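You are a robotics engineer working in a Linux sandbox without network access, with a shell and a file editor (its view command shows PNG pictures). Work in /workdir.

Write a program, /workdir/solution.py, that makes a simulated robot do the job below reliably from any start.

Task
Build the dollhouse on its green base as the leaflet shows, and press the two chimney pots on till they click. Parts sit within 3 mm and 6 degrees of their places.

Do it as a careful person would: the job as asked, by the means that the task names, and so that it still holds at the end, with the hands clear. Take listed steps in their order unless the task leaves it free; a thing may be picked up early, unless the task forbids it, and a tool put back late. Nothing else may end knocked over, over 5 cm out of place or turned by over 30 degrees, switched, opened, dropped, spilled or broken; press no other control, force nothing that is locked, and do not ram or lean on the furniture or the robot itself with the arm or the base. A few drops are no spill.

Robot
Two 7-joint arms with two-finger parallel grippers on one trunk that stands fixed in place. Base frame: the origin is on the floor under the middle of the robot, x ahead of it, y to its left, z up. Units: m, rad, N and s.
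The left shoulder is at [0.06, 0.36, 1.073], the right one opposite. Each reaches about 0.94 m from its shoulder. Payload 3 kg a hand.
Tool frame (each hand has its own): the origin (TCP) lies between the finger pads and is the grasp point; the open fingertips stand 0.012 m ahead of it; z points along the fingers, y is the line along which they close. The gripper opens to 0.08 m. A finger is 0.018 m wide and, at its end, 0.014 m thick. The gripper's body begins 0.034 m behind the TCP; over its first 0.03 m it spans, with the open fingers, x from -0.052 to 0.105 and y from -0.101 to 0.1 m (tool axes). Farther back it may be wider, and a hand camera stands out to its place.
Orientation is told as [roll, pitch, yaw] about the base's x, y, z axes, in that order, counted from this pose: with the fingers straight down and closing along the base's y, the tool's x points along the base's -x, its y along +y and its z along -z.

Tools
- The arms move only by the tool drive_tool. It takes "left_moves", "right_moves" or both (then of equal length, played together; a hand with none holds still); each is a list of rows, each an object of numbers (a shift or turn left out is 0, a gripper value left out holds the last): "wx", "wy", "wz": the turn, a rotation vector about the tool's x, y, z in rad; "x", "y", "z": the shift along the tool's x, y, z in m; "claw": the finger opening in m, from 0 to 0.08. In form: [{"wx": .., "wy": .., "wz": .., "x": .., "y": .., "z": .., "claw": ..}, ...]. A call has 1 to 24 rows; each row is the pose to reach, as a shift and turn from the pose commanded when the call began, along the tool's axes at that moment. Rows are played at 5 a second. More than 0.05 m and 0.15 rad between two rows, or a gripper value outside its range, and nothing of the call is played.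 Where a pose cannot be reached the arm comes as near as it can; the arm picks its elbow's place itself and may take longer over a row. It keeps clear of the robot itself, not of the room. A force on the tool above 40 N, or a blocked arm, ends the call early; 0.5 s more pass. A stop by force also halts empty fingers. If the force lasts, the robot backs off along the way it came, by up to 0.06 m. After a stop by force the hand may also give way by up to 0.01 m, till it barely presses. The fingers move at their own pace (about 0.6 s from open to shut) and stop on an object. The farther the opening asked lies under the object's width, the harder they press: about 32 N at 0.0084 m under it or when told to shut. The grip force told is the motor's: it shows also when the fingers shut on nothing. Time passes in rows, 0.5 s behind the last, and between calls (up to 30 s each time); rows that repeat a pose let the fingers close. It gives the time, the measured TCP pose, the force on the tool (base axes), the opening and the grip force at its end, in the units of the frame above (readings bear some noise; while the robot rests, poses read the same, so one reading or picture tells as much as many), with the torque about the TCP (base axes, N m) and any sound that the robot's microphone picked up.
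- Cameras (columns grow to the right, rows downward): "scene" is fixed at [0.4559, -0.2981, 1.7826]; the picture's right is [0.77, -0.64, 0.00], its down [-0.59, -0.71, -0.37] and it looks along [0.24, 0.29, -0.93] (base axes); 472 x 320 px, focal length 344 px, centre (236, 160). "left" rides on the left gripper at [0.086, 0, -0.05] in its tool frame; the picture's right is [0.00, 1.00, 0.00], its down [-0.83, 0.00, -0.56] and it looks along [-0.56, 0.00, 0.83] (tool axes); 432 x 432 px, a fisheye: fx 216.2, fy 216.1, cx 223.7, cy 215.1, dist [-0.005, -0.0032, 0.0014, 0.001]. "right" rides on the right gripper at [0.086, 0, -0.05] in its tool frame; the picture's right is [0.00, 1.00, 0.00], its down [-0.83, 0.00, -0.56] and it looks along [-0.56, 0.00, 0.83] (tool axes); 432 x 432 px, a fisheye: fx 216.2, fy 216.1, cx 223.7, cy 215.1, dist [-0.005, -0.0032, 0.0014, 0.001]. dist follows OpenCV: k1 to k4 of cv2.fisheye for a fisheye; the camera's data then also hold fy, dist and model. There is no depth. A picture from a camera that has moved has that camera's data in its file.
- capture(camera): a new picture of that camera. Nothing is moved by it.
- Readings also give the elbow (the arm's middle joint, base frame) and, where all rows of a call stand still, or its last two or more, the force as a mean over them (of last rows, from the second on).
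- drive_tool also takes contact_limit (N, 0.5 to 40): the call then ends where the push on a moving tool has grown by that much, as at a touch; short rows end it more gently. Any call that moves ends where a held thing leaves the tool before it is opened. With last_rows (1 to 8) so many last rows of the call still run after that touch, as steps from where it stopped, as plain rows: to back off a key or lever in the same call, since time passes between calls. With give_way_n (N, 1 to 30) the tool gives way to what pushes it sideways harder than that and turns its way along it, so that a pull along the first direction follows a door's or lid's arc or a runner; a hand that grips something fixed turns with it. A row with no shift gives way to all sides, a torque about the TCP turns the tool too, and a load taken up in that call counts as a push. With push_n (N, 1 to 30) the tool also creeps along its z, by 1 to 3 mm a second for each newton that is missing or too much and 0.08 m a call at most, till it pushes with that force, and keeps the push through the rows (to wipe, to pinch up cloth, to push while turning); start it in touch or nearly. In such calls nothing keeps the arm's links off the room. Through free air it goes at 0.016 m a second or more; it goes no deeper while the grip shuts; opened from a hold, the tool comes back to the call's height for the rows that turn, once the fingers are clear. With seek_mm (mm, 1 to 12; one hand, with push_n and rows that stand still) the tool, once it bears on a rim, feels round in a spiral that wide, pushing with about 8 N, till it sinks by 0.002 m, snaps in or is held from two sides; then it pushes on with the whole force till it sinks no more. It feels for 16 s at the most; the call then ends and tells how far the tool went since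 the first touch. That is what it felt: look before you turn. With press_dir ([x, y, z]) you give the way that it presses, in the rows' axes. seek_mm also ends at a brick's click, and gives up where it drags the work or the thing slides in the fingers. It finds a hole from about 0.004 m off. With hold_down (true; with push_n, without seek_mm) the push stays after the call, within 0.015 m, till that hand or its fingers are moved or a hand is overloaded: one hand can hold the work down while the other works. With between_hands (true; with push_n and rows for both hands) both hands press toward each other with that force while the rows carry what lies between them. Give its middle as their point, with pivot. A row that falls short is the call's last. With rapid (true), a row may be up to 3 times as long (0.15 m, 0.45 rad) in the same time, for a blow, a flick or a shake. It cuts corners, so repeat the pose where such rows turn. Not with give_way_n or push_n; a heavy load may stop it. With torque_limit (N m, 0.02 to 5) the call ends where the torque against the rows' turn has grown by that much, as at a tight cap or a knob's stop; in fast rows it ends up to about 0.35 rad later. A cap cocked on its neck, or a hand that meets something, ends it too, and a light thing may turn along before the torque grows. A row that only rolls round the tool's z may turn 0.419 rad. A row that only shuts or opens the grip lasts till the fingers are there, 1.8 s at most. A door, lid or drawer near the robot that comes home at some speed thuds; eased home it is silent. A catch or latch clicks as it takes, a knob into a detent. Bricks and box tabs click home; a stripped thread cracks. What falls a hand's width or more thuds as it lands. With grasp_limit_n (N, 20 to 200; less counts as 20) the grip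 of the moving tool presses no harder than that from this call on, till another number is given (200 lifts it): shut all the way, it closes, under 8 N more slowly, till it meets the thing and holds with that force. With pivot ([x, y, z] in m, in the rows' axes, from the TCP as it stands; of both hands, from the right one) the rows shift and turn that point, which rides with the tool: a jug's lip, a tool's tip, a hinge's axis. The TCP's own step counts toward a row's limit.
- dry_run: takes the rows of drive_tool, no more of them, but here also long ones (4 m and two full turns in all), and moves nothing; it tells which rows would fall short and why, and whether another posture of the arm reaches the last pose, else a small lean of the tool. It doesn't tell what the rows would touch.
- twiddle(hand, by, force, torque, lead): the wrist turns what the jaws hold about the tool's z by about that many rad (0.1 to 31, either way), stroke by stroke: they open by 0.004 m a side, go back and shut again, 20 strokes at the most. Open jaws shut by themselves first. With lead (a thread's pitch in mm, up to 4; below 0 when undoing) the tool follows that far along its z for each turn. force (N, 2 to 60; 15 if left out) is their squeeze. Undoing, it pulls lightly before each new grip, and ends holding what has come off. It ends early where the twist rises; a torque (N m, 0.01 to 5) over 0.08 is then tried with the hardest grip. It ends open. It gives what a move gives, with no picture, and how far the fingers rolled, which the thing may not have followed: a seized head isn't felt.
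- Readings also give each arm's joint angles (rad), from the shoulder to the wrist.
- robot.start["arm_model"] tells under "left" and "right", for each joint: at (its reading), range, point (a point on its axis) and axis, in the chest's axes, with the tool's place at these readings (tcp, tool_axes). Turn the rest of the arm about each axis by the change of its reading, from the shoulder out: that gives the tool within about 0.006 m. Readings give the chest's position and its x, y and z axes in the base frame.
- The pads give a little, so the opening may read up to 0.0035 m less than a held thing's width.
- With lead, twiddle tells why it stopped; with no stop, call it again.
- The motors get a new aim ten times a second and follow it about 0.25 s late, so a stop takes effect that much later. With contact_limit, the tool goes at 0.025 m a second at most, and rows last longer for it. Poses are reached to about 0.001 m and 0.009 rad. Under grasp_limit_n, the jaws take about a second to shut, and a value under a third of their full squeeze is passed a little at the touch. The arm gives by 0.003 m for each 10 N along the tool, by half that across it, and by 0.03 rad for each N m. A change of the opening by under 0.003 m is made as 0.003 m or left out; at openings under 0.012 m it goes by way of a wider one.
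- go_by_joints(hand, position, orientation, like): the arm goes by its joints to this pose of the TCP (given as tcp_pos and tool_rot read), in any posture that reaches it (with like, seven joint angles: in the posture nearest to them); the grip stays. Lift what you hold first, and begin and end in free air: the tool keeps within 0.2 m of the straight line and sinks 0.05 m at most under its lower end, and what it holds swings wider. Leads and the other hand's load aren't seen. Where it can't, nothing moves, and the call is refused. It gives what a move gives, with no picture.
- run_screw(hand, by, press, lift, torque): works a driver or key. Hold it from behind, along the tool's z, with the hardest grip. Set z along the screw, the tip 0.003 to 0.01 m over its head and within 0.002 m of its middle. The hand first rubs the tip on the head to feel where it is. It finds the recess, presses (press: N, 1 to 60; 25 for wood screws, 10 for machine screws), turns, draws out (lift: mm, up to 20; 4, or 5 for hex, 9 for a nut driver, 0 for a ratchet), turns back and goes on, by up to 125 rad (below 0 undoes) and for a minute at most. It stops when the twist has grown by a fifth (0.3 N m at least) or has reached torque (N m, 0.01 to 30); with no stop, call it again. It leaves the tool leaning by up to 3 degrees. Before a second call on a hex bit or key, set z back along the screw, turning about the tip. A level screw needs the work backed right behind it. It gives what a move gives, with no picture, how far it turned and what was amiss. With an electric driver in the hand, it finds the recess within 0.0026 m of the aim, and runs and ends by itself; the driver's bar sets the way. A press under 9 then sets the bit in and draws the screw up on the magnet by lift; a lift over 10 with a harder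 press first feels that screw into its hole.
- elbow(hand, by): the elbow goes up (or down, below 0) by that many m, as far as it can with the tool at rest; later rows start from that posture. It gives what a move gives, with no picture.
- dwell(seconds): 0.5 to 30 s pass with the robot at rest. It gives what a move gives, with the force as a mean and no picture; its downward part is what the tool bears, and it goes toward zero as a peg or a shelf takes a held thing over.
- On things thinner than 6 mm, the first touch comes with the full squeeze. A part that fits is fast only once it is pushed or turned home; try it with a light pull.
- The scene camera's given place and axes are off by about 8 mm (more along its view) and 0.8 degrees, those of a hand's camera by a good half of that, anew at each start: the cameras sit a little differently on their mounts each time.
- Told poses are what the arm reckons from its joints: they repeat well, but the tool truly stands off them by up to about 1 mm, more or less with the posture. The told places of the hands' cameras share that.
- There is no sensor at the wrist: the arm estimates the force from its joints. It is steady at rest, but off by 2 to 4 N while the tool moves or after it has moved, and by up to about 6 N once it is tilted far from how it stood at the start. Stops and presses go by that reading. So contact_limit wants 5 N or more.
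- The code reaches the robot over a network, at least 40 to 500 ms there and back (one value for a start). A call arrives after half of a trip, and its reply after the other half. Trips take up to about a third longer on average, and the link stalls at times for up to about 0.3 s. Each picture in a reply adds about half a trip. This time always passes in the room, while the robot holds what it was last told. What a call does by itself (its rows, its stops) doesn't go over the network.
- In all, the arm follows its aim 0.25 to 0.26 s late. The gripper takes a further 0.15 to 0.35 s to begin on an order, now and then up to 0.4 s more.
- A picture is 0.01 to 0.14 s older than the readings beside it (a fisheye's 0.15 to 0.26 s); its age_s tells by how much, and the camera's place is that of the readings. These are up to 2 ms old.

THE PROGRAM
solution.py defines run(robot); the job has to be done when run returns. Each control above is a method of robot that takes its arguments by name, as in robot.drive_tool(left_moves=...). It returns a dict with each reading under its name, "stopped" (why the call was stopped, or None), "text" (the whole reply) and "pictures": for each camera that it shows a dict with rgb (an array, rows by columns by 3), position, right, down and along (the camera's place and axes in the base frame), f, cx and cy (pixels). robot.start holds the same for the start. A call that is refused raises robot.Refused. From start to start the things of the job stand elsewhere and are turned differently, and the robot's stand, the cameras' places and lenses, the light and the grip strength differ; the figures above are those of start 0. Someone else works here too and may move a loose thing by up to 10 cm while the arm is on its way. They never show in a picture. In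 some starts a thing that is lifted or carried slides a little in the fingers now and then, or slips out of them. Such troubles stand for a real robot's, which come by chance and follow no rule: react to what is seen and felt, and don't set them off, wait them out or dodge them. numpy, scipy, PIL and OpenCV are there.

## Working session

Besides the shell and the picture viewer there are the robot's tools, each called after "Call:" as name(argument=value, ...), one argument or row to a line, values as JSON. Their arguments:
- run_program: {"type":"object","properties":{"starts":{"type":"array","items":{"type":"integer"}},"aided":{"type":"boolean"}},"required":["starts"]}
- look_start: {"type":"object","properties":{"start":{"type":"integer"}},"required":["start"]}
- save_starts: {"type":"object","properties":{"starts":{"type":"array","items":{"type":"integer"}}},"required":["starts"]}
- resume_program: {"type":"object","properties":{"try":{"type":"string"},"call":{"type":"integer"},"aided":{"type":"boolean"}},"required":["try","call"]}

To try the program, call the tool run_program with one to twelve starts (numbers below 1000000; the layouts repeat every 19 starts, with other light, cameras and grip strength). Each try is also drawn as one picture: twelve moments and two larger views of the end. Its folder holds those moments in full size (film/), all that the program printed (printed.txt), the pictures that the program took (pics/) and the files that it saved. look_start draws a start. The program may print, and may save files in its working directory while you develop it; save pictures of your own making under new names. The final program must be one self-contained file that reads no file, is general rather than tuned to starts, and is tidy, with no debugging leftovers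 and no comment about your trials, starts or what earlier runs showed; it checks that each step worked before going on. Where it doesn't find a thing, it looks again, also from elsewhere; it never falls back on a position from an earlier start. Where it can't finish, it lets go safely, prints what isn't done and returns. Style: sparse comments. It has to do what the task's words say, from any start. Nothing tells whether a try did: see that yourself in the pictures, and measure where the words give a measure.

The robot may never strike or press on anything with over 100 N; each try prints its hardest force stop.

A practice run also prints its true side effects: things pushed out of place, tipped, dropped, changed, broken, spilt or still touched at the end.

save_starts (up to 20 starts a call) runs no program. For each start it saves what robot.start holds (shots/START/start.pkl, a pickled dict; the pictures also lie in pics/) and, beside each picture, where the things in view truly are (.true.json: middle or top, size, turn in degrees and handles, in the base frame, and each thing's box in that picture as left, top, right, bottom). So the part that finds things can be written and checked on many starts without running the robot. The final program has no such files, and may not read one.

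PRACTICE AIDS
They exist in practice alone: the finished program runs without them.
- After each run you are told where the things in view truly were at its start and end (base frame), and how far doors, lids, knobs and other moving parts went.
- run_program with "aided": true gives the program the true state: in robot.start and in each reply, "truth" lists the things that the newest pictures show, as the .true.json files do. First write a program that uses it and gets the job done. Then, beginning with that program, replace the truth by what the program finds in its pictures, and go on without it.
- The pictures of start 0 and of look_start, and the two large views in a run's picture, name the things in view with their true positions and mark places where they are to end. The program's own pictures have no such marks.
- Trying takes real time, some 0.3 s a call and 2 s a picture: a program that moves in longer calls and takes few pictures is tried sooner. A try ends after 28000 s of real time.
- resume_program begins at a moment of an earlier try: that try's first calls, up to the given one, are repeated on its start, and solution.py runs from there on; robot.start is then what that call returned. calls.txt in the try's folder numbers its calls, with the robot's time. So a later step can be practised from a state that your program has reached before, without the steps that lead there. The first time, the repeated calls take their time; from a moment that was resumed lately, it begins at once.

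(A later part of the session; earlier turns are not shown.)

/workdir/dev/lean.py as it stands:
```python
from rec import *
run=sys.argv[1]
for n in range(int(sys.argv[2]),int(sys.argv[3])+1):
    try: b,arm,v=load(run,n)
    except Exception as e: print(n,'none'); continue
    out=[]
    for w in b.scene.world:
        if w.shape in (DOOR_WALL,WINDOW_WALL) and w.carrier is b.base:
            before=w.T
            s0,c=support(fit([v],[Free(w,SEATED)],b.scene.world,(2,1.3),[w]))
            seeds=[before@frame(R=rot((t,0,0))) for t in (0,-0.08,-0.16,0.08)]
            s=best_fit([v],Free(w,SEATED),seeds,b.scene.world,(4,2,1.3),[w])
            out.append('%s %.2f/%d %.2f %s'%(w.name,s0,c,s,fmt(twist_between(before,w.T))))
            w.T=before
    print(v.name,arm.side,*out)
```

```bash
cd /workdir; cat src/c_vision.py src/d_scene.py
```

```text
# ---------------------------------------------------------------- seeing

MOUNT = frame((0.086, 0, -0.05), np.array([[0, -0.8274, -0.5617], [1, 0, 0], [0, -0.5617, 0.8274]]))


class View:
    """A hand camera's picture. The arm holds the camera's calibration."""

    def __init__(self, picture, arm, hand=None):
        axes = np.column_stack([picture['right'], picture['down'], picture['along']])
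        self.told = frame(picture['position'], Rotation.from_matrix(axes).as_matrix())
        self.arm, self.hand, self.error = arm, hand, np.zeros(6)
        self.focal = np.array([picture['f'], picture['fy']])
        self.centre = np.array([picture['cx'], picture['cy']])
        self.lens = np.r_[np.array(picture['dist'])[::-1], 1]
        self.rgb, self.maps = picture['rgb'][:, :, :3].astype(np.float32), {}
        red, green, blue = np.moveaxis(np.log(cv2.GaussianBlur(self.rgb, (0, 0), 0.7) + 5), 2, 0)
        self.tones = np.dstack([red - green, blue - green, green])
        self.palm_row = self.project(apply(self.told @ inv(MOUNT), (0.022, 0, -0.034)))[1] - self.centre[1]

    @property
    def T(self):
        return twisted(self.told, self.arm.mount_error + self.error)

    def project(self, points):
        p = apply(inv(self.T), points)
        r = np.hypot(p[..., 0], p[..., 1]) + 1e-12
        angle = np.arctan2(r, p[..., 2])
        bent = angle * np.polyval(self.lens, np.minimum(angle, 1.3) ** 2)
        return self.centre + self.focal * p[..., :2] * (bent / r)[..., None]

    def rays(self, pixels):
        q = (pixels - self.centre) / self.focal
        angle = bent = norm(q, axis=-1) + 1e-12
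        for _ in range(3):
            angle = bent / np.polyval(self.lens, angle ** 2)
        return np.concatenate([q * (np.sin(angle) / bent)[..., None], np.cos(angle)[..., None]], -1) @ self.T[:3, :3].T

    def shows(self, pixels, margin=0):
        """Inside the lens circle and above the gripper's body."""
        u, v = np.moveaxis(pixels - self.centre, -1, 0)
        height, width = self.rgb.shape[:2]
        return ((np.hypot(u, v) < 218 - margin) & (v < self.palm_row - u * u / 750 - margin / 2) & (pixels[..., 1] > margin)
                & (pixels[..., 0] > margin) & (pixels[..., 0] < width - 1 - margin))

    def behind_fingers(self, pixels):
        u, v = np.moveaxis(pixels - self.centre, -1, 0)
        return (v > 45) & (abs(u) > 60)

    def likeness(self, colour):
        shade, light, spread = (np.float32(v) for v in PALETTE[colour])
        tones = self.tones - np.float32(self.arm.tint)
        lit = np.clip((tones[..., 2:] - shade[2]) / (light[2] - shade[2]), 0, 1)
        off = (((tones - shade - lit * (light - shade)) / np.float32([*spread, 0.15])) ** 2).sum(2)
        return 1 / (1 + off / 8) ** 4

    def map(self, colour):
        """How surely each pixel has this colour rather than that of the table or a rack."""
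        if 'ground' not in self.maps:
            self.maps['ground'] = np.maximum(self.likeness('other'), self.likeness('brown'))
        if colour not in self.maps:
            like = self.likeness(colour)
            self.maps[colour] = like / (like + 0.05 + self.maps['ground'] * (COLOUR[colour] > 1))
        return self.maps[colour]

    def has(self, colours, at):
        values = np.zeros(at.shape[:-1], np.float32)
        for k in set(colours):
            values[colours == k] = sample(self.map(NAMES[k]), at[colours == k])
        return values

    def cast(self, rays, bodies):
        """Range, body, solid, colour and normal of what each ray meets first."""
        n, eye = len(rays), self.T[:3, 3]
        reach, which, solid = np.full(n, np.inf), np.full(n, -1), np.full(n, -1)
        colour, normal = np.zeros(n, int), np.zeros((n, 3))
        for k, body in enumerate(list(bodies) + [self.hand] * bool(self.hand)):
            T, shape = body.T, body.shape
            to = apply(T, shape.middle) - eye
            near = np.flatnonzero(norm(to - np.maximum(rays @ to, 0)[:, None] * rays, axis=1) < shape.radius)
            t, s, face = shape.cast(apply(inv(T), eye), rays[near] @ T[:3, :3])
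            first = t < reach[near]
            hit = near[first]
            reach[hit], which[hit], solid[hit] = t[first], k, s[first]
            colour[hit], normal[hit] = shape.colours[s[first]], face[first] @ T[:3, :3].T
        return reach, which, solid, colour, normal


def sample(image, at):
    grid = at.reshape(-1, 2).astype(np.float32)
    count = len(grid)
    grid = np.resize(grid, (count // 1000 + 1, 1000, 2))
    values = cv2.remap(image, grid, None, cv2.INTER_LINEAR, borderMode=cv2.BORDER_REPLICATE)
    return values.reshape(-1, *image.shape[2:])[:count].reshape(at.shape[:-1] + image.shape[2:])


class Edges:
    """The edge points of one body that a view should show, and the colours on both sides."""

    def __init__(self, view, body, world):
        self.view, self.body = view, body
        T, shape, eye = body.T, body.shape, view.T[:3, 3]
        points = apply(T, shape.points)
        tangents, face_a, face_b = (v @ T[:3, :3].T for v in (shape.tangents, shape.face_a, shape.face_b))
        sight = unit(points - eye)
        front_a, front_b = (face_a * sight).sum(1) < 0, (face_b * sight).sum(1) < 0
        crease = front_a & front_b & ((face_a * face_b).sum(1) < 0.6)
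        pixels = view.project(points)
        along = (view.project(points + 1e-4 * tangents) - pixels) / 1e-4
        across = unit(along[:, ::-1] * [1, -1])
        outward = view.project(points + 1e-4 * np.where(shape.is_hole[:, None], face_b, face_a + face_b)) - pixels
        across *= np.sign((across * outward).sum(1) + 1e-12)[:, None]
        usable = np.where(shape.is_hole, (face_a * sight).sum(1) < -0.3, crease | (front_a != front_b))
        k = np.flatnonzero(usable & view.shows(pixels, 5) & (norm(along, axis=1) > 250))
        probes = np.vstack([pixels[k] - 2 * across[k], pixels[k] + 2 * across[k], pixels[k]])
        (_, _, reach), *sides = (np.split(v, 3) for v in view.cast(view.rays(probes), world))
        which, solid, colour, normal = sides
        own = [(which[i] == world.index(body)) & (solid[i] == shape.owner[k]) for i in (0, 1)]
        seam = (colour[0] == colour[1]) & ((normal[0] * normal[1]).sum(1) > 0.8)
        clear = reach > norm(points[k] - eye, axis=1) - 0.7 * MM
        by_hand = (which[0] == len(world)) | (which[1] == len(world))
        good = np.where(shape.is_hole[k], own[0], own[0] & ~seam & (own[1] == crease[k])) & clear & ~by_hand
        k = k[good]
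        self.index, self.local, self.across = k, shape.points[k], across[k]
        self.inside, self.outside, self.is_hole = colour[0][good], colour[1][good], shape.is_hole[k]
        self.weight = np.minimum(norm(along[k], axis=1) * 2.5 * MM / 4, 1.5)

    def scan(self, reach):
        """Finds the likeliest places of each edge point across its edge."""
        view, across = self.view, self.across
        self.origin = view.project(apply(self.body.T, self.local))
        steps = np.arange(-reach - 2.5, reach + 2.6, 0.5)
        line = self.origin[:, None] + steps[:, None] * across[:, None]
        side = (across[:, ::-1] * [1, -1])[:, None] * np.where(self.is_hole, 0.4, 1.2)[:, None, None]
        profile = sum(sample(view.rgb, line + k * side) for k in (-1, 0, 1)) / 3
        change = profile[:, 6:-4] + profile[:, 7:-3] - profile[:, 4:-6] - profile[:, 3:-7]
        slope = norm(change, axis=2)
        strength = slope / (norm(profile[:, 5:-5], axis=2) + 40)
        strength = strength ** 2 / (strength ** 2 + 0.12 ** 2)
        darker = profile[:, 9:-1].sum(2) < 0.9 * profile[:, 1:-9].sum(2)
        strength *= np.where(self.is_hole[:, None], darker, self.plausible(line[:, 1:-9], line[:, 9:-1]))
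        strength *= view.shows(line[:, 5:-5], 2)
        left, mid, right = slope[:, :-2], slope[:, 1:-1], slope[:, 2:]
        peaks = np.where((mid > left) & (mid >= right), strength[:, 1:-1], 0)
        places = steps[6:-6] + 0.25 * np.clip((right - left) / np.maximum(2 * mid - left - right, 1e-6), -1, 1)
        best = np.argsort(-peaks, axis=1)[:, :4]
        self.places, self.odds = np.take_along_axis(places, best, 1), np.take_along_axis(peaks, best, 1)

    def plausible(self, inner, outer):
        has = self.view.has
        beyond = np.where(self.outside[:, None] > 1, has(self.outside, outer), 1 - has(self.inside, outer))
        return (0.12 + 0.88 * has(self.inside, inner)) * (0.3 + 0.7 * beyond)

    def match(self, blur):
        """Each point's way to its edge in px, and the belief in it."""
        self.points = apply(self.body.T, self.local)
        pixels = self.view.project(self.points)
        gaps = self.places - ((pixels - self.origin) * self.across).sum(1)[:, None]
        odds = self.odds * np.exp(-0.5 * (gaps / blur) ** 2)
        total = odds.sum(1) + 1e-9
        return pixels, (odds * gaps).sum(1) / total, total / (total + 0.12)


class Free:
    """A pose to be fitted, with the spread (m, rad; its own axes) that it may have about its guess."""

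    def __init__(self, body, spread, guess=None):
        self.body, self.spread = body, np.array(spread, float)
        self.guess = body.T if guess is None else guess


def fit(views, free, world, blurs=(4, 2, 1), seen=None, calibrate=False):
    """Moves the free bodies till their edges lie on those in the views; gives the edges."""
    seen = seen or [b for b in world if any(b.rides_on(f.body) for f in free)]
    arms = list({id(v.arm): v.arm for v in views}.values()) * calibrate
    loose = views * (len(views) > 1)
    spreads = ([f.spread for f in free] + [[0.006] * 3 + [0.02] * 3] * len(arms)
               + [[0.0004] * 3 + [0.0012] * 3] * len(loose))
    stiffness = 1 / np.concatenate(spreads) ** 2
    for blur in blurs:
        edges = [e for e in (Edges(v, b, world) for v in views for b in seen) if len(e.local)]
        for e in edges:
            e.scan(3 * blur)
        for sharp in (1, 0.85, 0.7, 0.6, 0.6):
            H = np.diag(stiffness)
            g = -stiffness * np.concatenate([twist_between(f.guess, f.body.T) for f in free]
                                            + [a.mount_error for a in arms] + [v.error for v in loose])
            for e in edges:
                pixels, gap, belief = e.match(blur * sharp)
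                pull = np.column_stack([((e.view.project(e.points + 1e-5 * axis) - pixels) * e.across).sum(1)
                                        for axis in np.eye(3)]) / 1e-5

                def lever(T):
                    return np.hstack([pull @ T[:3, :3], np.cross(e.points - T[:3, 3], pull) @ T[:3, :3]])

                J = np.zeros((len(gap), len(spreads), 6))
                movers = [k for k, f in enumerate(free) if e.body.rides_on(f.body)]
                for k in movers:
                    J[:, k] = lever(free[k].body.T)
                if arms:
                    J[:, len(free) + arms.index(e.view.arm)] = -lever(e.view.T)
                if loose:
                    J[:, len(free) + len(arms) + loose.index(e.view)] = -lever(e.view.T)
                J = J.reshape(len(gap), -1)
                weight = belief * e.weight / max(blur, 1) ** 2
                H += J.T @ (J * weight[:, None])
                g += J.T @ (weight * gap)
            steps = iter(np.linalg.solve(H, g).reshape(-1, 6))
            for f in free:
                f.body.T = twisted(f.body.T, next(steps))
            for a in arms:
                a.mount_error = a.mount_error + next(steps)
            for v in loose:
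                v.error = v.error + next(steps)
    return edges


def support(edges, body=None):
    """The share of edge points that lie on a fitting edge in the pictures, and their number."""
    edges = [e for e in edges if body is None or e.body is body]
    count = sum(e.weight.sum() for e in edges)
    return sum(e.match(0.8)[2] @ e.weight for e in edges) / max(count, 1), count


def best_fit(views, free, seeds, world, blurs, seen=None, check=lambda: True):
    """Fits a pose from several beginnings and keeps the best; gives its share of matched edges."""
    results, errors = [], [v.error for v in views]
    for T in seeds:
        free.body.T = free.guess = T
        share, count = support(fit(views, [free], world, blurs, seen))
        results.append((share * check(), count, free.body.T))
        for v, error in zip(views, errors):
            v.error = error
    usual = np.median([count for _, count, _ in results]) + 1
    share, _, free.body.T = max(results, key=lambda r: r[0] * min(r[1] / usual, 1) ** 0.5)
    return share


def top_view(views, colour, z, xs, ys):
    """A colour's mean map on a level plane; what stands at that height is sharp in it."""
    points = np.stack(np.broadcast_arrays(xs[None], ys[:, None], z), -1)
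    total, weights = 0, 1e-3
    for view in views:
        pixels = view.project(points)
        steep = np.maximum(-unit(points - view.T[:3, 3])[..., 2], 0)
        weight = view.shows(pixels) * ~view.behind_fingers(pixels) * steep ** 4
        total, weights = total + weight * sample(view.map(colour), pixels), weights + weight
    return (total / (weights + 0.05)).astype(np.float32)


def candidates(body, layers, views, world, area, count):
    """Poses on the table where the outlines of the body and its riders best match the colours."""
    cell = 2 * MM
    xs, ys = (np.arange(low, high, cell) for low, high in area)
    solids = [(s.colour, apply(inv(body.T) @ b.T, s.corners)) for b in world if b.rides_on(body) for s in b.shape.solids]
    half = int(max(norm(corners[:, :2], axis=1).max() for _, corners in solids) / cell) + 7
    yaws = np.radians(np.arange(0, 360, 4 if body.shape is not POT else 360))
    scores = np.zeros((len(yaws), len(ys), len(xs)), np.float32)
    for colour, z in layers:
        outlines = [corners[corners[:, 2] > z * MM] for c, corners in solids if c == colour]
        outlines = [corners for corners in outlines if len(corners)]
        seen = top_view(views, colour, body.T[2, 3] + z * MM, xs, ys)
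        for score, yaw in zip(scores, yaws if outlines else ()):
            inside = np.zeros((2 * half + 1,) * 2, np.uint8)
            for corners in outlines:
                cells = (corners @ rot(yaw * UP).T)[:, :2] / cell + half
                cv2.fillConvexPoly(inside, cv2.convexHull(np.int32(cells * 16)), 1, shift=4)
            ring = cv2.dilate(inside, cv2.getStructuringElement(cv2.MORPH_ELLIPSE, (11, 11))) - inside
            rim = inside * cv2.dilate(ring, np.ones((9, 9)))
            kernel = (inside / inside.sum() + rim / rim.sum()) / 2 - ring / ring.sum()
            score += cv2.filter2D(seen, -1, kernel, borderType=cv2.BORDER_CONSTANT)
    poses = []
    for _ in range(count):
        k, j, i = np.unravel_index(scores.argmax(), scores.shape)
        poses.append((flat(xs[i], ys[j], body.T[2, 3], yaws[k]), scores[k, j, i] / len(layers)))
        scores[abs(wrap(yaws - yaws[k])) < 1.2, max(j - 9, 0):j + 10, max(i - 9, 0):i + 10] = -1
    return poses


# ---------------------------------------------------------------- finding the things

WORK_AREA = ((0.54, 0.99), (-0.60, 0.50))
ON_TABLE = (0.02, 0.02, 0.0004, 0.002, 0.002, 0.15)
SETTLED = (0.006, 0.006, 0.0007, 0.003, 0.003, 0.05)
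Outset = collections.namedtuple('Outset', 'views world')


def levelled(body):
    return flat(*body.T[:2, 3], body.level, yaw_of(body.T))


class Trouble(Exception):
    pass


class Unreachable(Trouble):
    pass


class Scene:
    """All known things. Parts ride on their racks, in a hand or on the house's base."""

    def __init__(self):
        def thing(name, shape, height, *layers):
            body = Body(name, shape, flat(0, 0, TABLE + height * MM))
            body.level, body.layers = body.T[2, 3], layers
            return body

        def rider(name, shape, rack, x=0, y=0, z=0):
            return Body(name, shape, frame(np.array([x, y, z]) * MM), rack)

        self.base = thing('base', BASE, 0, ('green', 17))
        self.floors = [thing('floor', FLOOR, 18, ('wood', 8)) for _ in range(2)]
        self.roof = thing('roof', ROOF, 18, ('slate', 3), ('brick', 55))
        self.pots = [thing('chimney pot', POT, 0, ('clay', 17)) for _ in range(2)]
        holder = thing('stair holder', STAIR_HOLDER, 14, ('red', 8), ('red', 52))
        long_rack = thing('long rack', LONG_RACK, 14, ('pink', 66), ('white', 32))
        short_rack = thing('short rack', SHORT_RACK, 14, ('yellow', 67), ('blue', 67))
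        self.stairs = rider('staircase', STAIRS, holder)
        self.door_wall = rider('door wall', DOOR_WALL, long_rack)
        self.window_wall = rider('window wall', WINDOW_WALL, long_rack, y=50)
        self.door = rider('door', DOOR, long_rack, -102, -63.3, -6)
        self.windows = [rider('window', WINDOW, long_rack, x, -63.3, -6) for x in (102, 34, -34)]
        self.side_walls = [rider('side wall', SIDE_WALL, short_rack, x) for x in (95, 19, -19, -95)]
        self.inner_walls = [rider('inner wall', INNER_WALL, short_rack, x) for x in (57, -57)]
        self.loose = [self.base, *self.floors, self.roof, long_rack, short_rack, holder, *self.pots]
        self.riders = [self.stairs, self.door_wall, self.window_wall, self.door, *self.windows,
                       *self.side_walls, *self.inner_walls]
        self.world, self.outset = [], None

    def group(self, body):
        return [b for b in self.loose + self.riders if b.rides_on(body)]

    def marks(self, body):
        """The parts of a group that tell its pose; racks are too faint and inserts sit loosely."""
        vague = ('brown', 'white') if body is self.base else ('brown',)
        return [b for b in self.group(body) if b.shape.solids[0].colour not in vague]

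    def find(self, body, views, area=WORK_AREA, blurs=(5, 2.5, 1.3), least=0.5):
        """Searches the views for a thing that stands on the table."""
        group, before = self.group(body), body.T
        others = [b for b in self.world if b not in group]
        found = []

        def taken():
            return any(outline_gap(body, body.T, b) < -0.012 for b in others if not b.carrier)

        layers = [(colour, z + (b.T - before)[2, 3] / MM) for b in group if b in self.loose for colour, z in b.layers]
        poses = candidates(body, layers, views, group, area, 12)
        if body in self.world:
            poses.insert(1, (before, max(poses[0][1], 0.1)))
        for pose, score in poses:
            body.T = flat(*pose[:3, 3], self.upright_yaw(body, yaw_of(pose)))
            if taken() or score < 0.1 or len(found) == 4 or (found and score < 0.65 * found[0][2]):
                continue
            middle = pose[None, :3, 3]
            near = sorted(views, key=lambda v: norm(v.project(middle)[0] - v.centre) / 400 + norm(v.T[:3, 3] - middle))[:4]
            errors = [v.error for v in near]
            share, count = support(fit(near, [Free(body, ON_TABLE)], others + group, blurs, self.marks(body)))
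            for v, error in zip(near, errors):
                v.error = error
            found.append((share * (count > 12) * (not taken()), body.T, score))
        note('find', body.name, [(round(float(a), 2), round(float(c), 2)) for a, b, c in found])  # DEV
        share, body.T, _ = max(found, key=lambda f: f[0], default=(0, before, 0))
        if share < least:
            body.T = before
            return False
        self.world = others + group
        return True

    @staticmethod
    def upright_yaw(body, yaw):
        """Of a symmetric thing's two headings, the one with its back away from the robot."""
        return yaw - np.pi * (np.sin(yaw) > 0) if body.shape in (ROOF, SHORT_RACK) else yaw

    def read_survey(self, views):
        """Calibrates the cameras on the big flat things and finds the rest; gives what is missing."""
        self.world = []
        for body in self.loose[:3]:
            self.find(body, views, blurs=(8, 4, 2), least=0.2)
        if self.world:
            self.calibrate(views, (8, 5, 3))
        self.world = []
        missing = [body.name for body in self.loose if not self.find(body, views)]
        if not missing:
            self.calibrate(views, (2, 1))
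            for view in views:
                view.maps.clear()
            self.outset = Outset(views, [Body(b.name, b.shape, b.T) for b in self.world])
        return missing

    def calibrate(self, views, blurs):
        things = [b for b in self.loose if b in self.world]
        return fit(views, [Free(b, ON_TABLE) for b in things], self.world, blurs,
                   [b for thing in things for b in self.marks(thing)], calibrate=True)


def balance(arm, views):
    """Sets a camera's tint from the green of the base."""
    tones = np.vstack([v.tones[40:270, 60:380].reshape(-1, 3) for v in views])
    green = tones[(tones[:, 0] < -0.03) & (tones[:, 1] < -0.35) & (tones[:, 2] > 4.2)]
    if len(green) > 1500:
        arm.tint = np.median(green, axis=0) - BASE_GREEN
```

```bash
cd /workdir/dev; grep -E "c3(3[89]|[45][0-9]|6[0-9]|7[0-9]) " ../runs/030_start1006/log.txt | cut -c1-200; python rec.py 030_start1006 s2 raw 108 111 112 114 115 118
```

```text
  698 c338 v108 == floor right lean 5 cost 0.0
  702 c340 v109 see floor 0.87/269 [-0.1 0.0 0.3|0 2 -1]
  708 c343 v110 see floor 0.79/294 [-0.1 0.1 0.4|-0 0 2]
  710 c344 v110   grip 35.5 [-0.1 0.3 0.3|-4 -5 1]
  716 c347 v111 see base 0.60/241 [-0.1 -0.4 0.7|-0 -1 1] held 0.79/277 [-0.3 0.4 0.7|-4 -5 0]
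  722 c351 v112 see base 0.75/173 [0.2 -0.5 -0.4|-1 0 2] held 0.40/275 [-0.9 1.1 0.8|-0 -1 3] SLID 0.78/263 [-0.3 0.4 1.4|-7 52 1]
  722 c351 v112   off [0.2 0.2 8.7|5 -55 -5]
  728 c353 v113 see base 0.75/207 [-0.7 0.7 -0.3|2 -0 -5] held 0.79/263 [-0.8 0.4 1.4|-6 52 1]
  728 c353 v113   off [0.3 -0.3 10.0|-1 -6 7]
  731 c355 v114 see base 0.74/209 [0.3 -0.3 0.1|-0 -1 -0] held 0.79/263 [-0.6 0.7 1.4|-5 51 2]
  731 c355 v114   off [-0.0 0.4 9.8|-3 5 -2]
  734 c356 v114   height -0.1 [-0.4 -0.3  0.9]
  738 c359 v115 see base 0.81/484 [0.4 -0.2 0.2|1 -1 -1]
  738 c359 v115   check 0.83 [-0.1 0.0 -0.1|2 1 0]
  738 c359 v115 #### step 15 cpu 140
  738 c359 v115 == roof right lean 15 cost 1.3
  745 c361 v116 see roof 0.79/329 [0.7 -0.0 0.1|0 -1 -1]
  748 c364 v117 see roof 0.72/306 [-0.1 0.3 -0.5|-0 -0 2]
  751 c365 v117   grip 59.8 [0.1 -0.2 0.2|5 -4 -7]
  757 c368 v118 see base 0.77/180 [0.4 0.3 -0.0|2 1 0] held 0.72/306 [-1.8 0.5 4.9|2 9 -3]
  762 c372 v119 see base 0.70/66 [-0.6 -1.0 0.2|-1 0 -2] held 0.70/305 [-2.2 0.8 4.9|2 8 -4]
  762 c372 v119   off [1.9 0.9 10.5|-0 -8 3]
  765 c374 v120 see base 0.73/65 [0.4 0.3 0.0|-1 0 1] held 0.70/306 [-1.6 0.8 4.8|2 8 -4]
  765 c374 v120   off [-0.7 -0.5 11.0|-3 5 1]
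  768 c376 v121 see base 0.77/64 [0.0 0.2 0.1|1 -0 -0] held 0.70/305 [-1.7 0.6 4.9|2 8 -4]
  768 c376 v121   off [-0.4 0.3 11.0|2 -1 1]
  771 c377 v121   height 0.1 [0.6 0.5 1.3]
```

View /workdir/v/a.png

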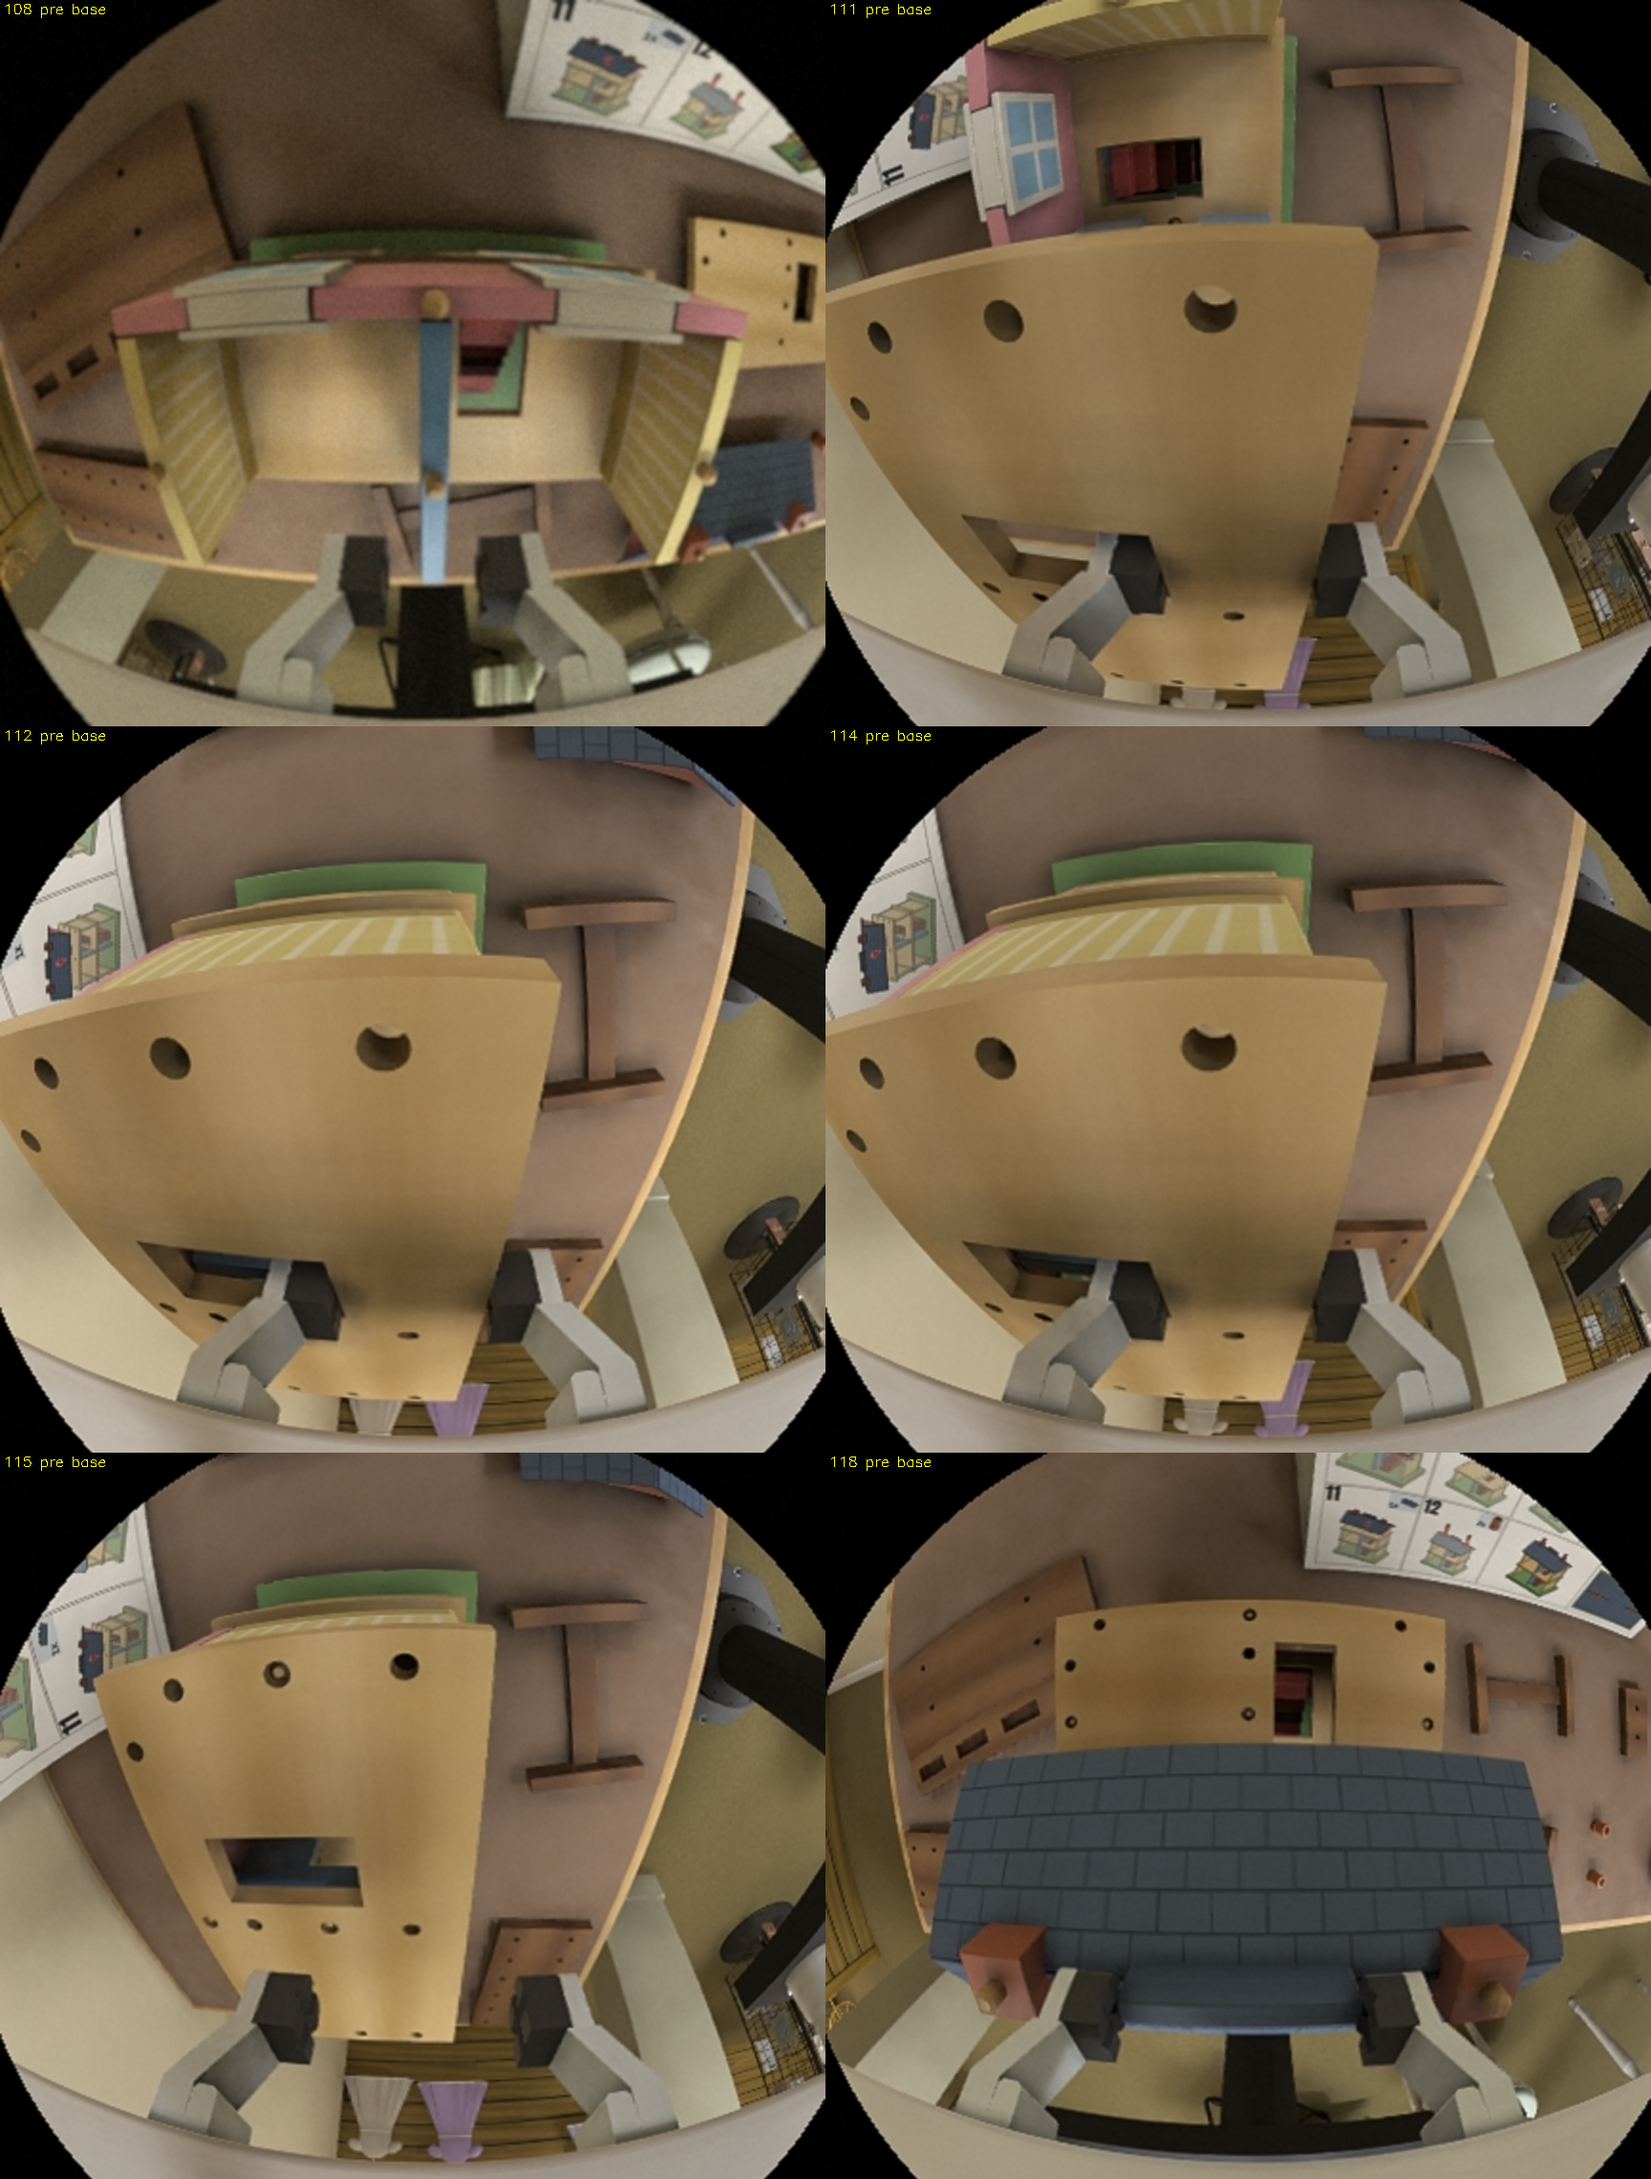

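```bash
cd /workdir/dev; grep -E "c(3[789][0-9]|4[0-9][0-9]) " ../runs/030_start1006/log.txt | cut -c1-200 | tail -32; python rec.py 030_start1006 s2 raw 122 125 128 129 130 131 134 136 137
```

```text
  768 c376 v121 see base 0.77/64 [0.0 0.2 0.1|1 -0 -0] held 0.70/305 [-1.7 0.6 4.9|2 8 -4]
  768 c376 v121   off [-0.4 0.3 11.0|2 -1 1]
  771 c377 v121   height 0.1 [0.6 0.5 1.3]
  776 c380 v122 see base 0.68/386 [0.7 2.2 0.3|9 0 7]
  776 c380 v122   check 0.76 [0.0 0.1 -0.0|5 1 -1]
  776 c380 v122 #### step 16 cpu 146
  776 c380 v122 == chimney pot right lean 25 cost 1.6
  785 c383 v123 see chimney pot 0.86/22 [-0.1 -0.2 -0.0|-0 -0 -0]
  791 c386 v124 see chimney pot 0.80/56 [-0.6 -0.1 0.0|1 -0 -1]
  793 c387 v124   grip 16.0 [0.6 -0.1 0.7|9 -0 -1]
  803 c391 v125 see base 0.76/211 [-0.0 -0.4 0.2|-3 2 2] held 0.74/37 [-0.7 0.5 -0.1|0 6 0]
  808 c395 v126 see base 0.80/167 [0.1 0.1 0.1|-1 -0 -3] held 0.72/37 [-0.6 0.4 -0.1|0 6 0]
  808 c395 v126   off [-0.4 0.5 12.6|-1 3 7]
  812 c396 v126   height 1.5 [-0.6  0.8  4.3]
  813 c397 v126   TEXT heard: snap
  813 c397 v126   press True [-1.5  0.9  7.4]
  817 c400 v127 see base 0.78/212 [-0.5 -0.1 0.2|-1 1 1]
  817 c400 v127   check 0.73 [1.2 -0.3 3.0|-7 4 0]
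  849 c411 v131   RECHECK 0.75 [0.2 0.0 0.8|-1 -9 0]
  849 c411 v131 #### step 17 cpu 155
  858 c412 v131 == chimney pot right lean 15 cost 0.7
  865 c415 v132 see chimney pot 0.85/26 [-0.2 -0.1 -0.0|-0 0 -0]
  871 c418 v133 see chimney pot 0.80/57 [0.1 0.3 -0.4|-0 -0 -1]
  873 c419 v133   grip 16.0 [-0.4 0.1 0.6|-2 1 8]
  885 c423 v134 see base 0.68/366 [1.0 0.2 0.2|2 -1 -0] held 0.74/35 [-1.1 0.4 0.2|-0 -2 -0]
  890 c427 v135 see base 0.70/328 [0.2 0.2 0.5|1 0 1] held 0.71/35 [-1.4 0.3 -0.1|-0 -3 -0]
  890 c427 v135   off [-0.4 0.6 12.5|-2 2 0]
  894 c428 v135   height 1.3 [-1.3  0.8  3.3]
  895 c429 v135   TEXT heard: snap
  895 c429 v135   press True [-1.8  0.   6.4]
  899 c432 v136 see base 0.74/374 [-0.2 -0.4 -0.5|-2 1 -6]
  899 c432 v136   check 0.79 [0.4 -0.2 0.3|-6 -7 0]Traceback (most recent call last):
  File "/workdir/dev/rec.py", line 26, in <module>
    b,arm,v=load(run,int(a)); ims.append(draw(v,[] if raw else edges_of(b,v),s,crop))
            ~~~~^^^^^^^^^^^^
  File "/workdir/dev/rec.py", line 8, in load
    d=pickle.load(open('%s/rec/%03d.pk'%(run,n),'rb')); st=d['state']; f='%s/rec/%03d.post'%(run,n)
                  ~~~~^^^^^^^^^^^^^^^^^^^^^^^^^^^^^^^
FileNotFoundError: [Errno 2] No such file or directory: '/workdir/runs/030_start1006/rec/137.pk'
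```

View /workdir/v/a.png

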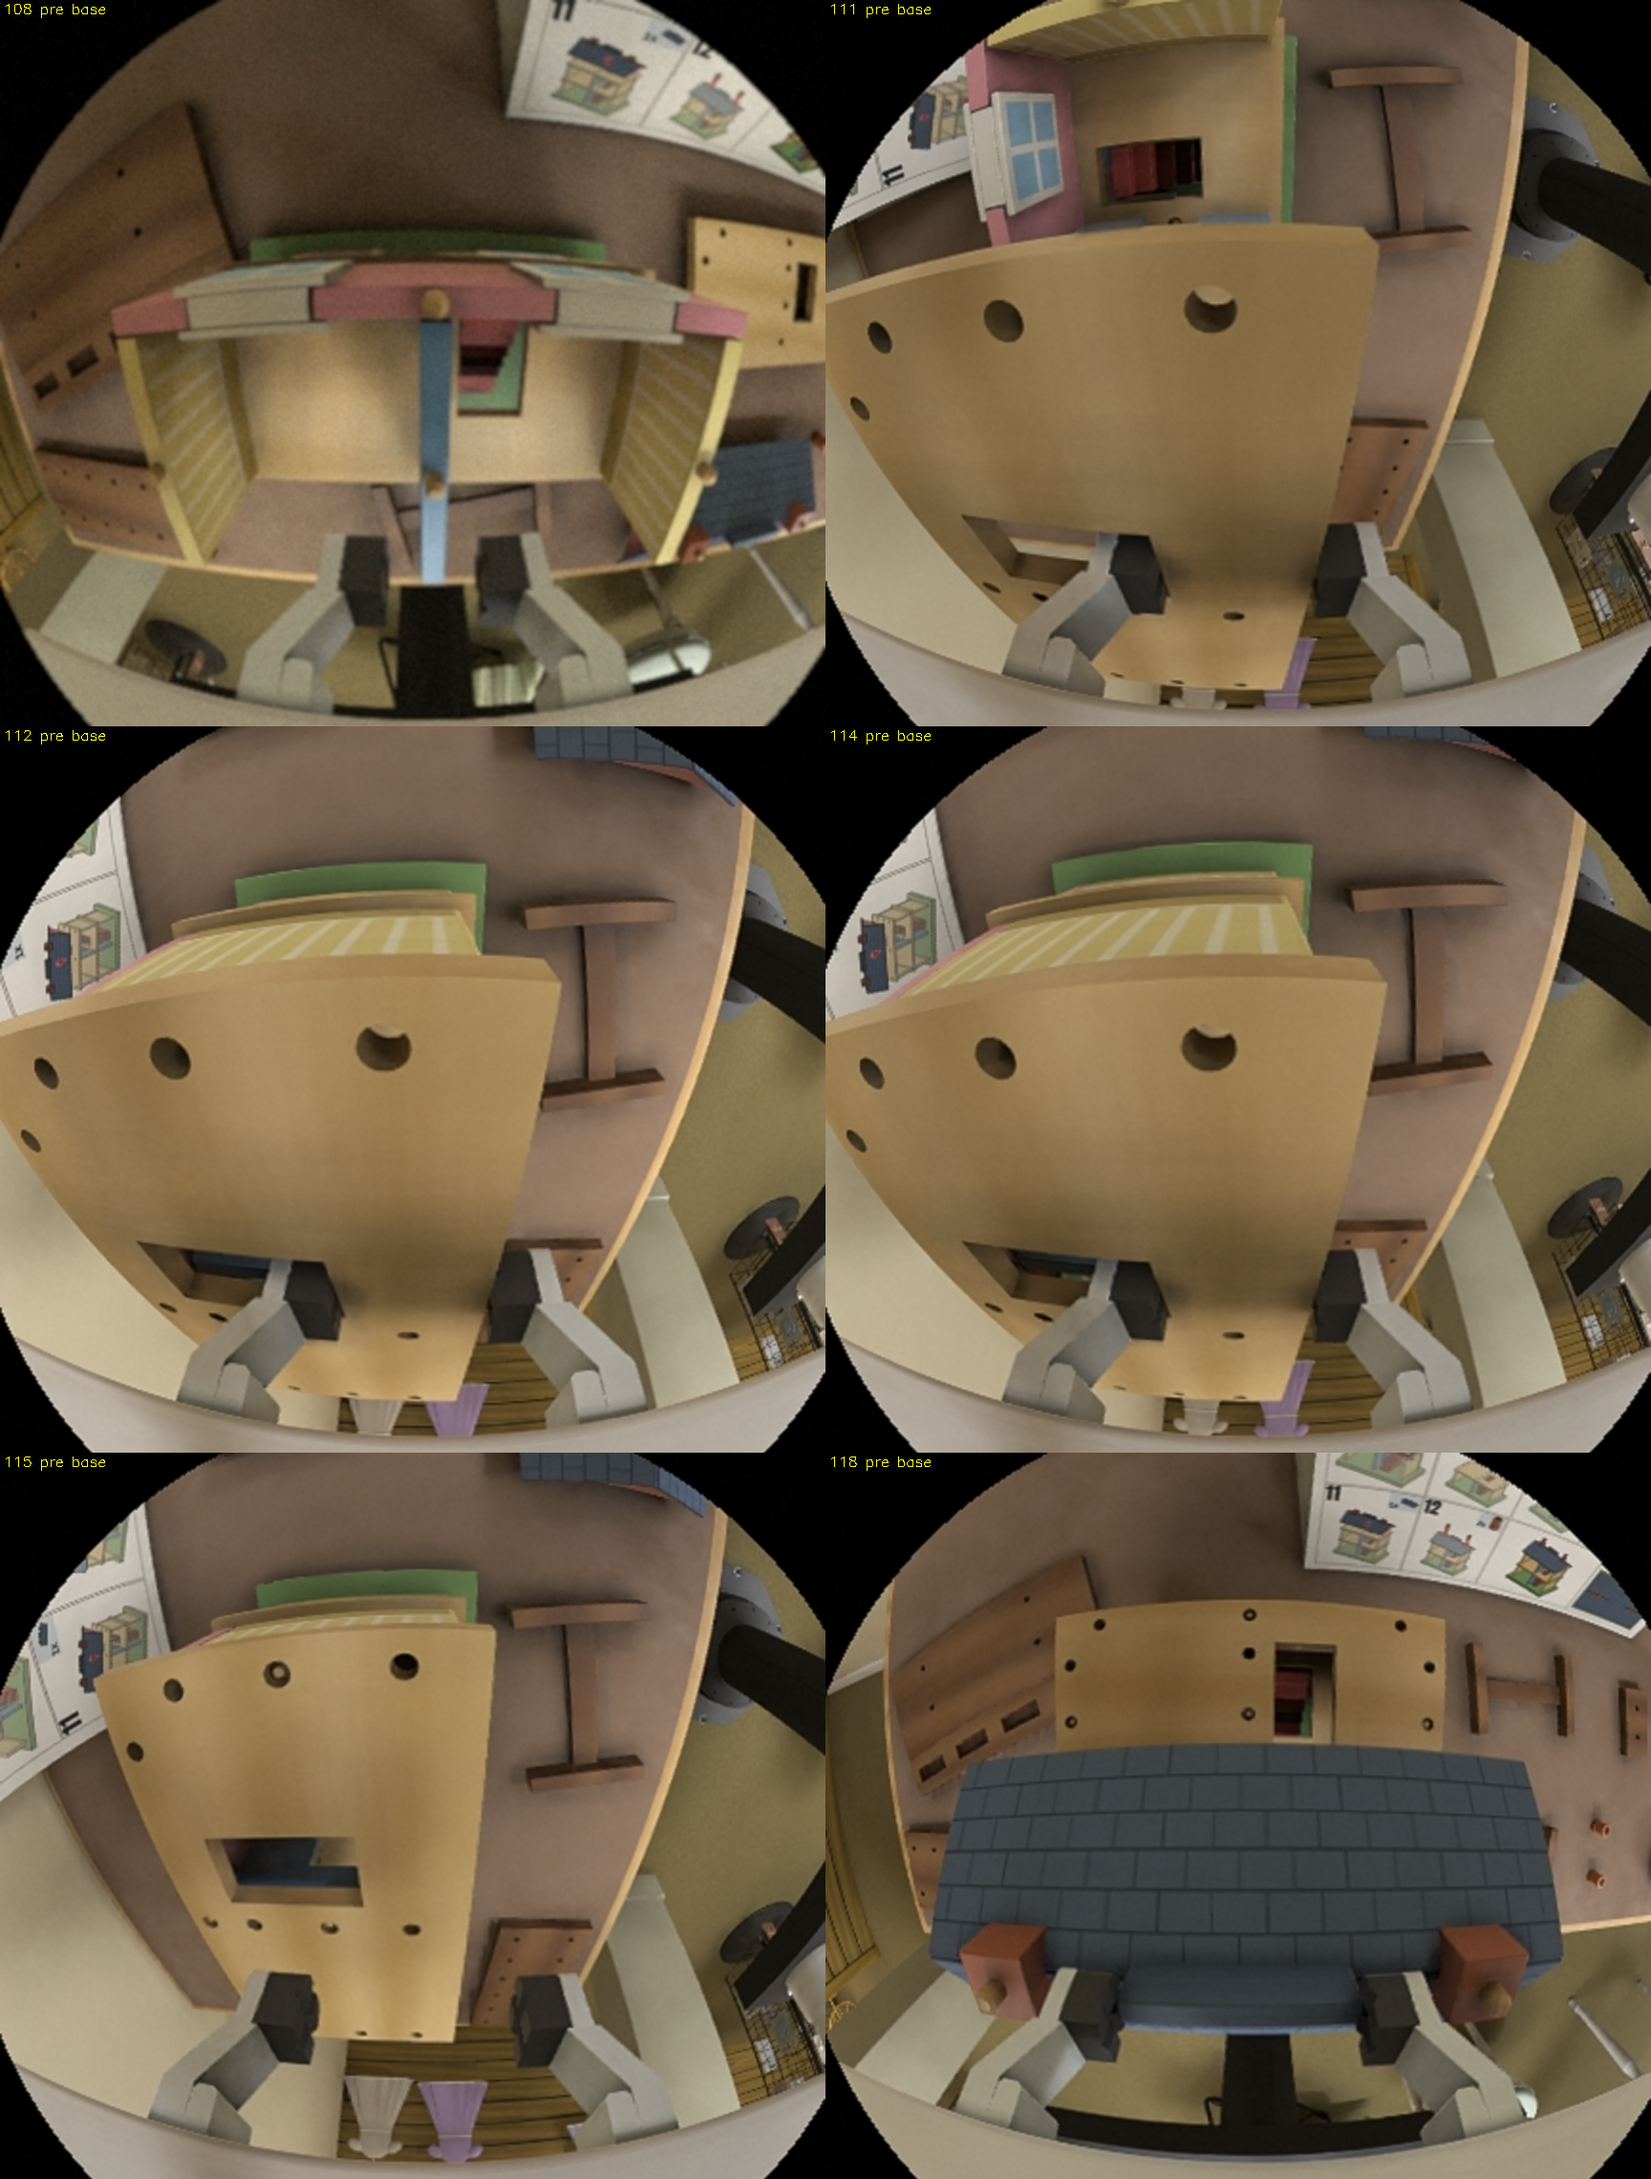

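```bash
cd /workdir/dev; python rec.py 030_start1006 s2 raw 119 121 122 125 128 129 134 136; python lean.py 030_start1006 117 136
```

```text
117 pre roof right door wall 0.00/0 0.00 [0.0 0.0 0.0|0 0 0] window wall 0.00/0 0.00 [0.0 0.0 0.0|0 0 0]
118 pre base right door wall 0.00/0 0.00 [0.0 -0.0 0.0|-0 -0 -0] window wall 0.23/2 0.25 [-0.0 -2.0 -0.7|-145 -1 5]
119 pre base right door wall 0.00/0 0.16 [0.5 0.0 0.0|-80 2 -0] window wall 0.00/0 0.27 [0.2 -2.0 -0.2|-147 1 0]
120 pre base right door wall 0.00/0 0.14 [-0.1 -0.0 -0.0|-80 0 0] window wall 0.00/0 0.29 [-0.4 -0.6 0.1|-75 -2 4]
121 pre base right door wall 0.00/0 0.13 [-0.2 1.3 0.0|-169 -0 2] window wall 0.00/0 0.30 [0.1 0.4 0.0|-83 0 -10]
122 pre base right door wall 0.00/0 0.22 [-0.7 0.6 -0.3|-165 -5 1] window wall 0.00/0 0.41 [-0.1 -0.3 -0.5|-160 -1 -4]
123 pre chimney pot right door wall 0.00/0 0.00 [0.0 -0.0 0.0|0 0 -0] window wall 0.00/0 0.00 [0.0 -0.0 0.0|-0 0 -0]
124 pre chimney pot right door wall 0.00/0 0.00 [0.0 -0.0 0.0|0 0 -0] window wall 0.00/0 0.00 [0.0 -0.0 0.0|-0 0 -0]
125 pre base right door wall 0.00/0 0.00 [0.0 0.0 0.0|0 0 -0] window wall 0.00/0 0.51 [0.3 -0.2 0.0|-160 4 -7]
126 pre base right door wall 0.00/0 0.00 [0.0 0.0 -0.0|0 -0 -0] window wall 0.00/0 0.53 [-0.3 -0.4 0.3|-158 1 -6]
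127 pre base right door wall 0.00/0 0.08 [0.0 -0.0 -0.0|-160 0 -0] window wall 0.00/0 0.53 [0.4 -0.3 -0.0|-160 7 -6]
128 around left door wall 0.00/0 0.17 [0.0 -0.0 -0.0|-160 0 -0] window wall 0.00/0 0.44 [-0.5 -0.2 -0.1|-159 -1 -5]
129 around left door wall 0.20/1 0.23 [-0.1 -0.0 -0.0|-160 -0 0] window wall 0.29/2 0.38 [-0.4 -0.5 -0.2|-157 -2 -2]
130 around left door wall 0.00/0 0.00 [0.0 0.0 0.0|0 -0 0] window wall 0.00/0 0.00 [0.0 0.0 0.0|0 -0 0]
131 around left door wall 0.00/0 0.00 [0.0 0.0 0.0|0 -0 0] window wall 0.00/0 0.18 [0.2 0.0 -0.0|-160 1 -0]
132 pre chimney pot right door wall 0.00/0 0.00 [0.0 0.0 0.0|-0 0 0] window wall 0.00/0 0.00 [0.0 -0.0 -0.0|-0 -0 0]
133 pre chimney pot right door wall 0.00/0 0.00 [0.0 0.0 0.0|-0 0 0] window wall 0.00/0 0.00 [0.0 -0.0 -0.0|-0 -0 0]
134 pre base right door wall 0.00/0 0.21 [0.0 -0.9 0.0|-154 0 -2] window wall 0.00/0 0.44 [-0.2 -0.3 -0.4|-160 -3 -6]
135 pre base right door wall 0.00/0 0.37 [0.4 0.9 -0.1|-166 3 -11] window wall 0.00/0 0.59 [-0.1 -0.3 -0.9|-161 -6 -6]
136 pre base right door wall 0.00/0 0.31 [0.2 0.3 0.0|-162 1 1] window wall 0.00/0 0.56 [-0.6 -0.2 -0.3|-161 -6 -1]
```

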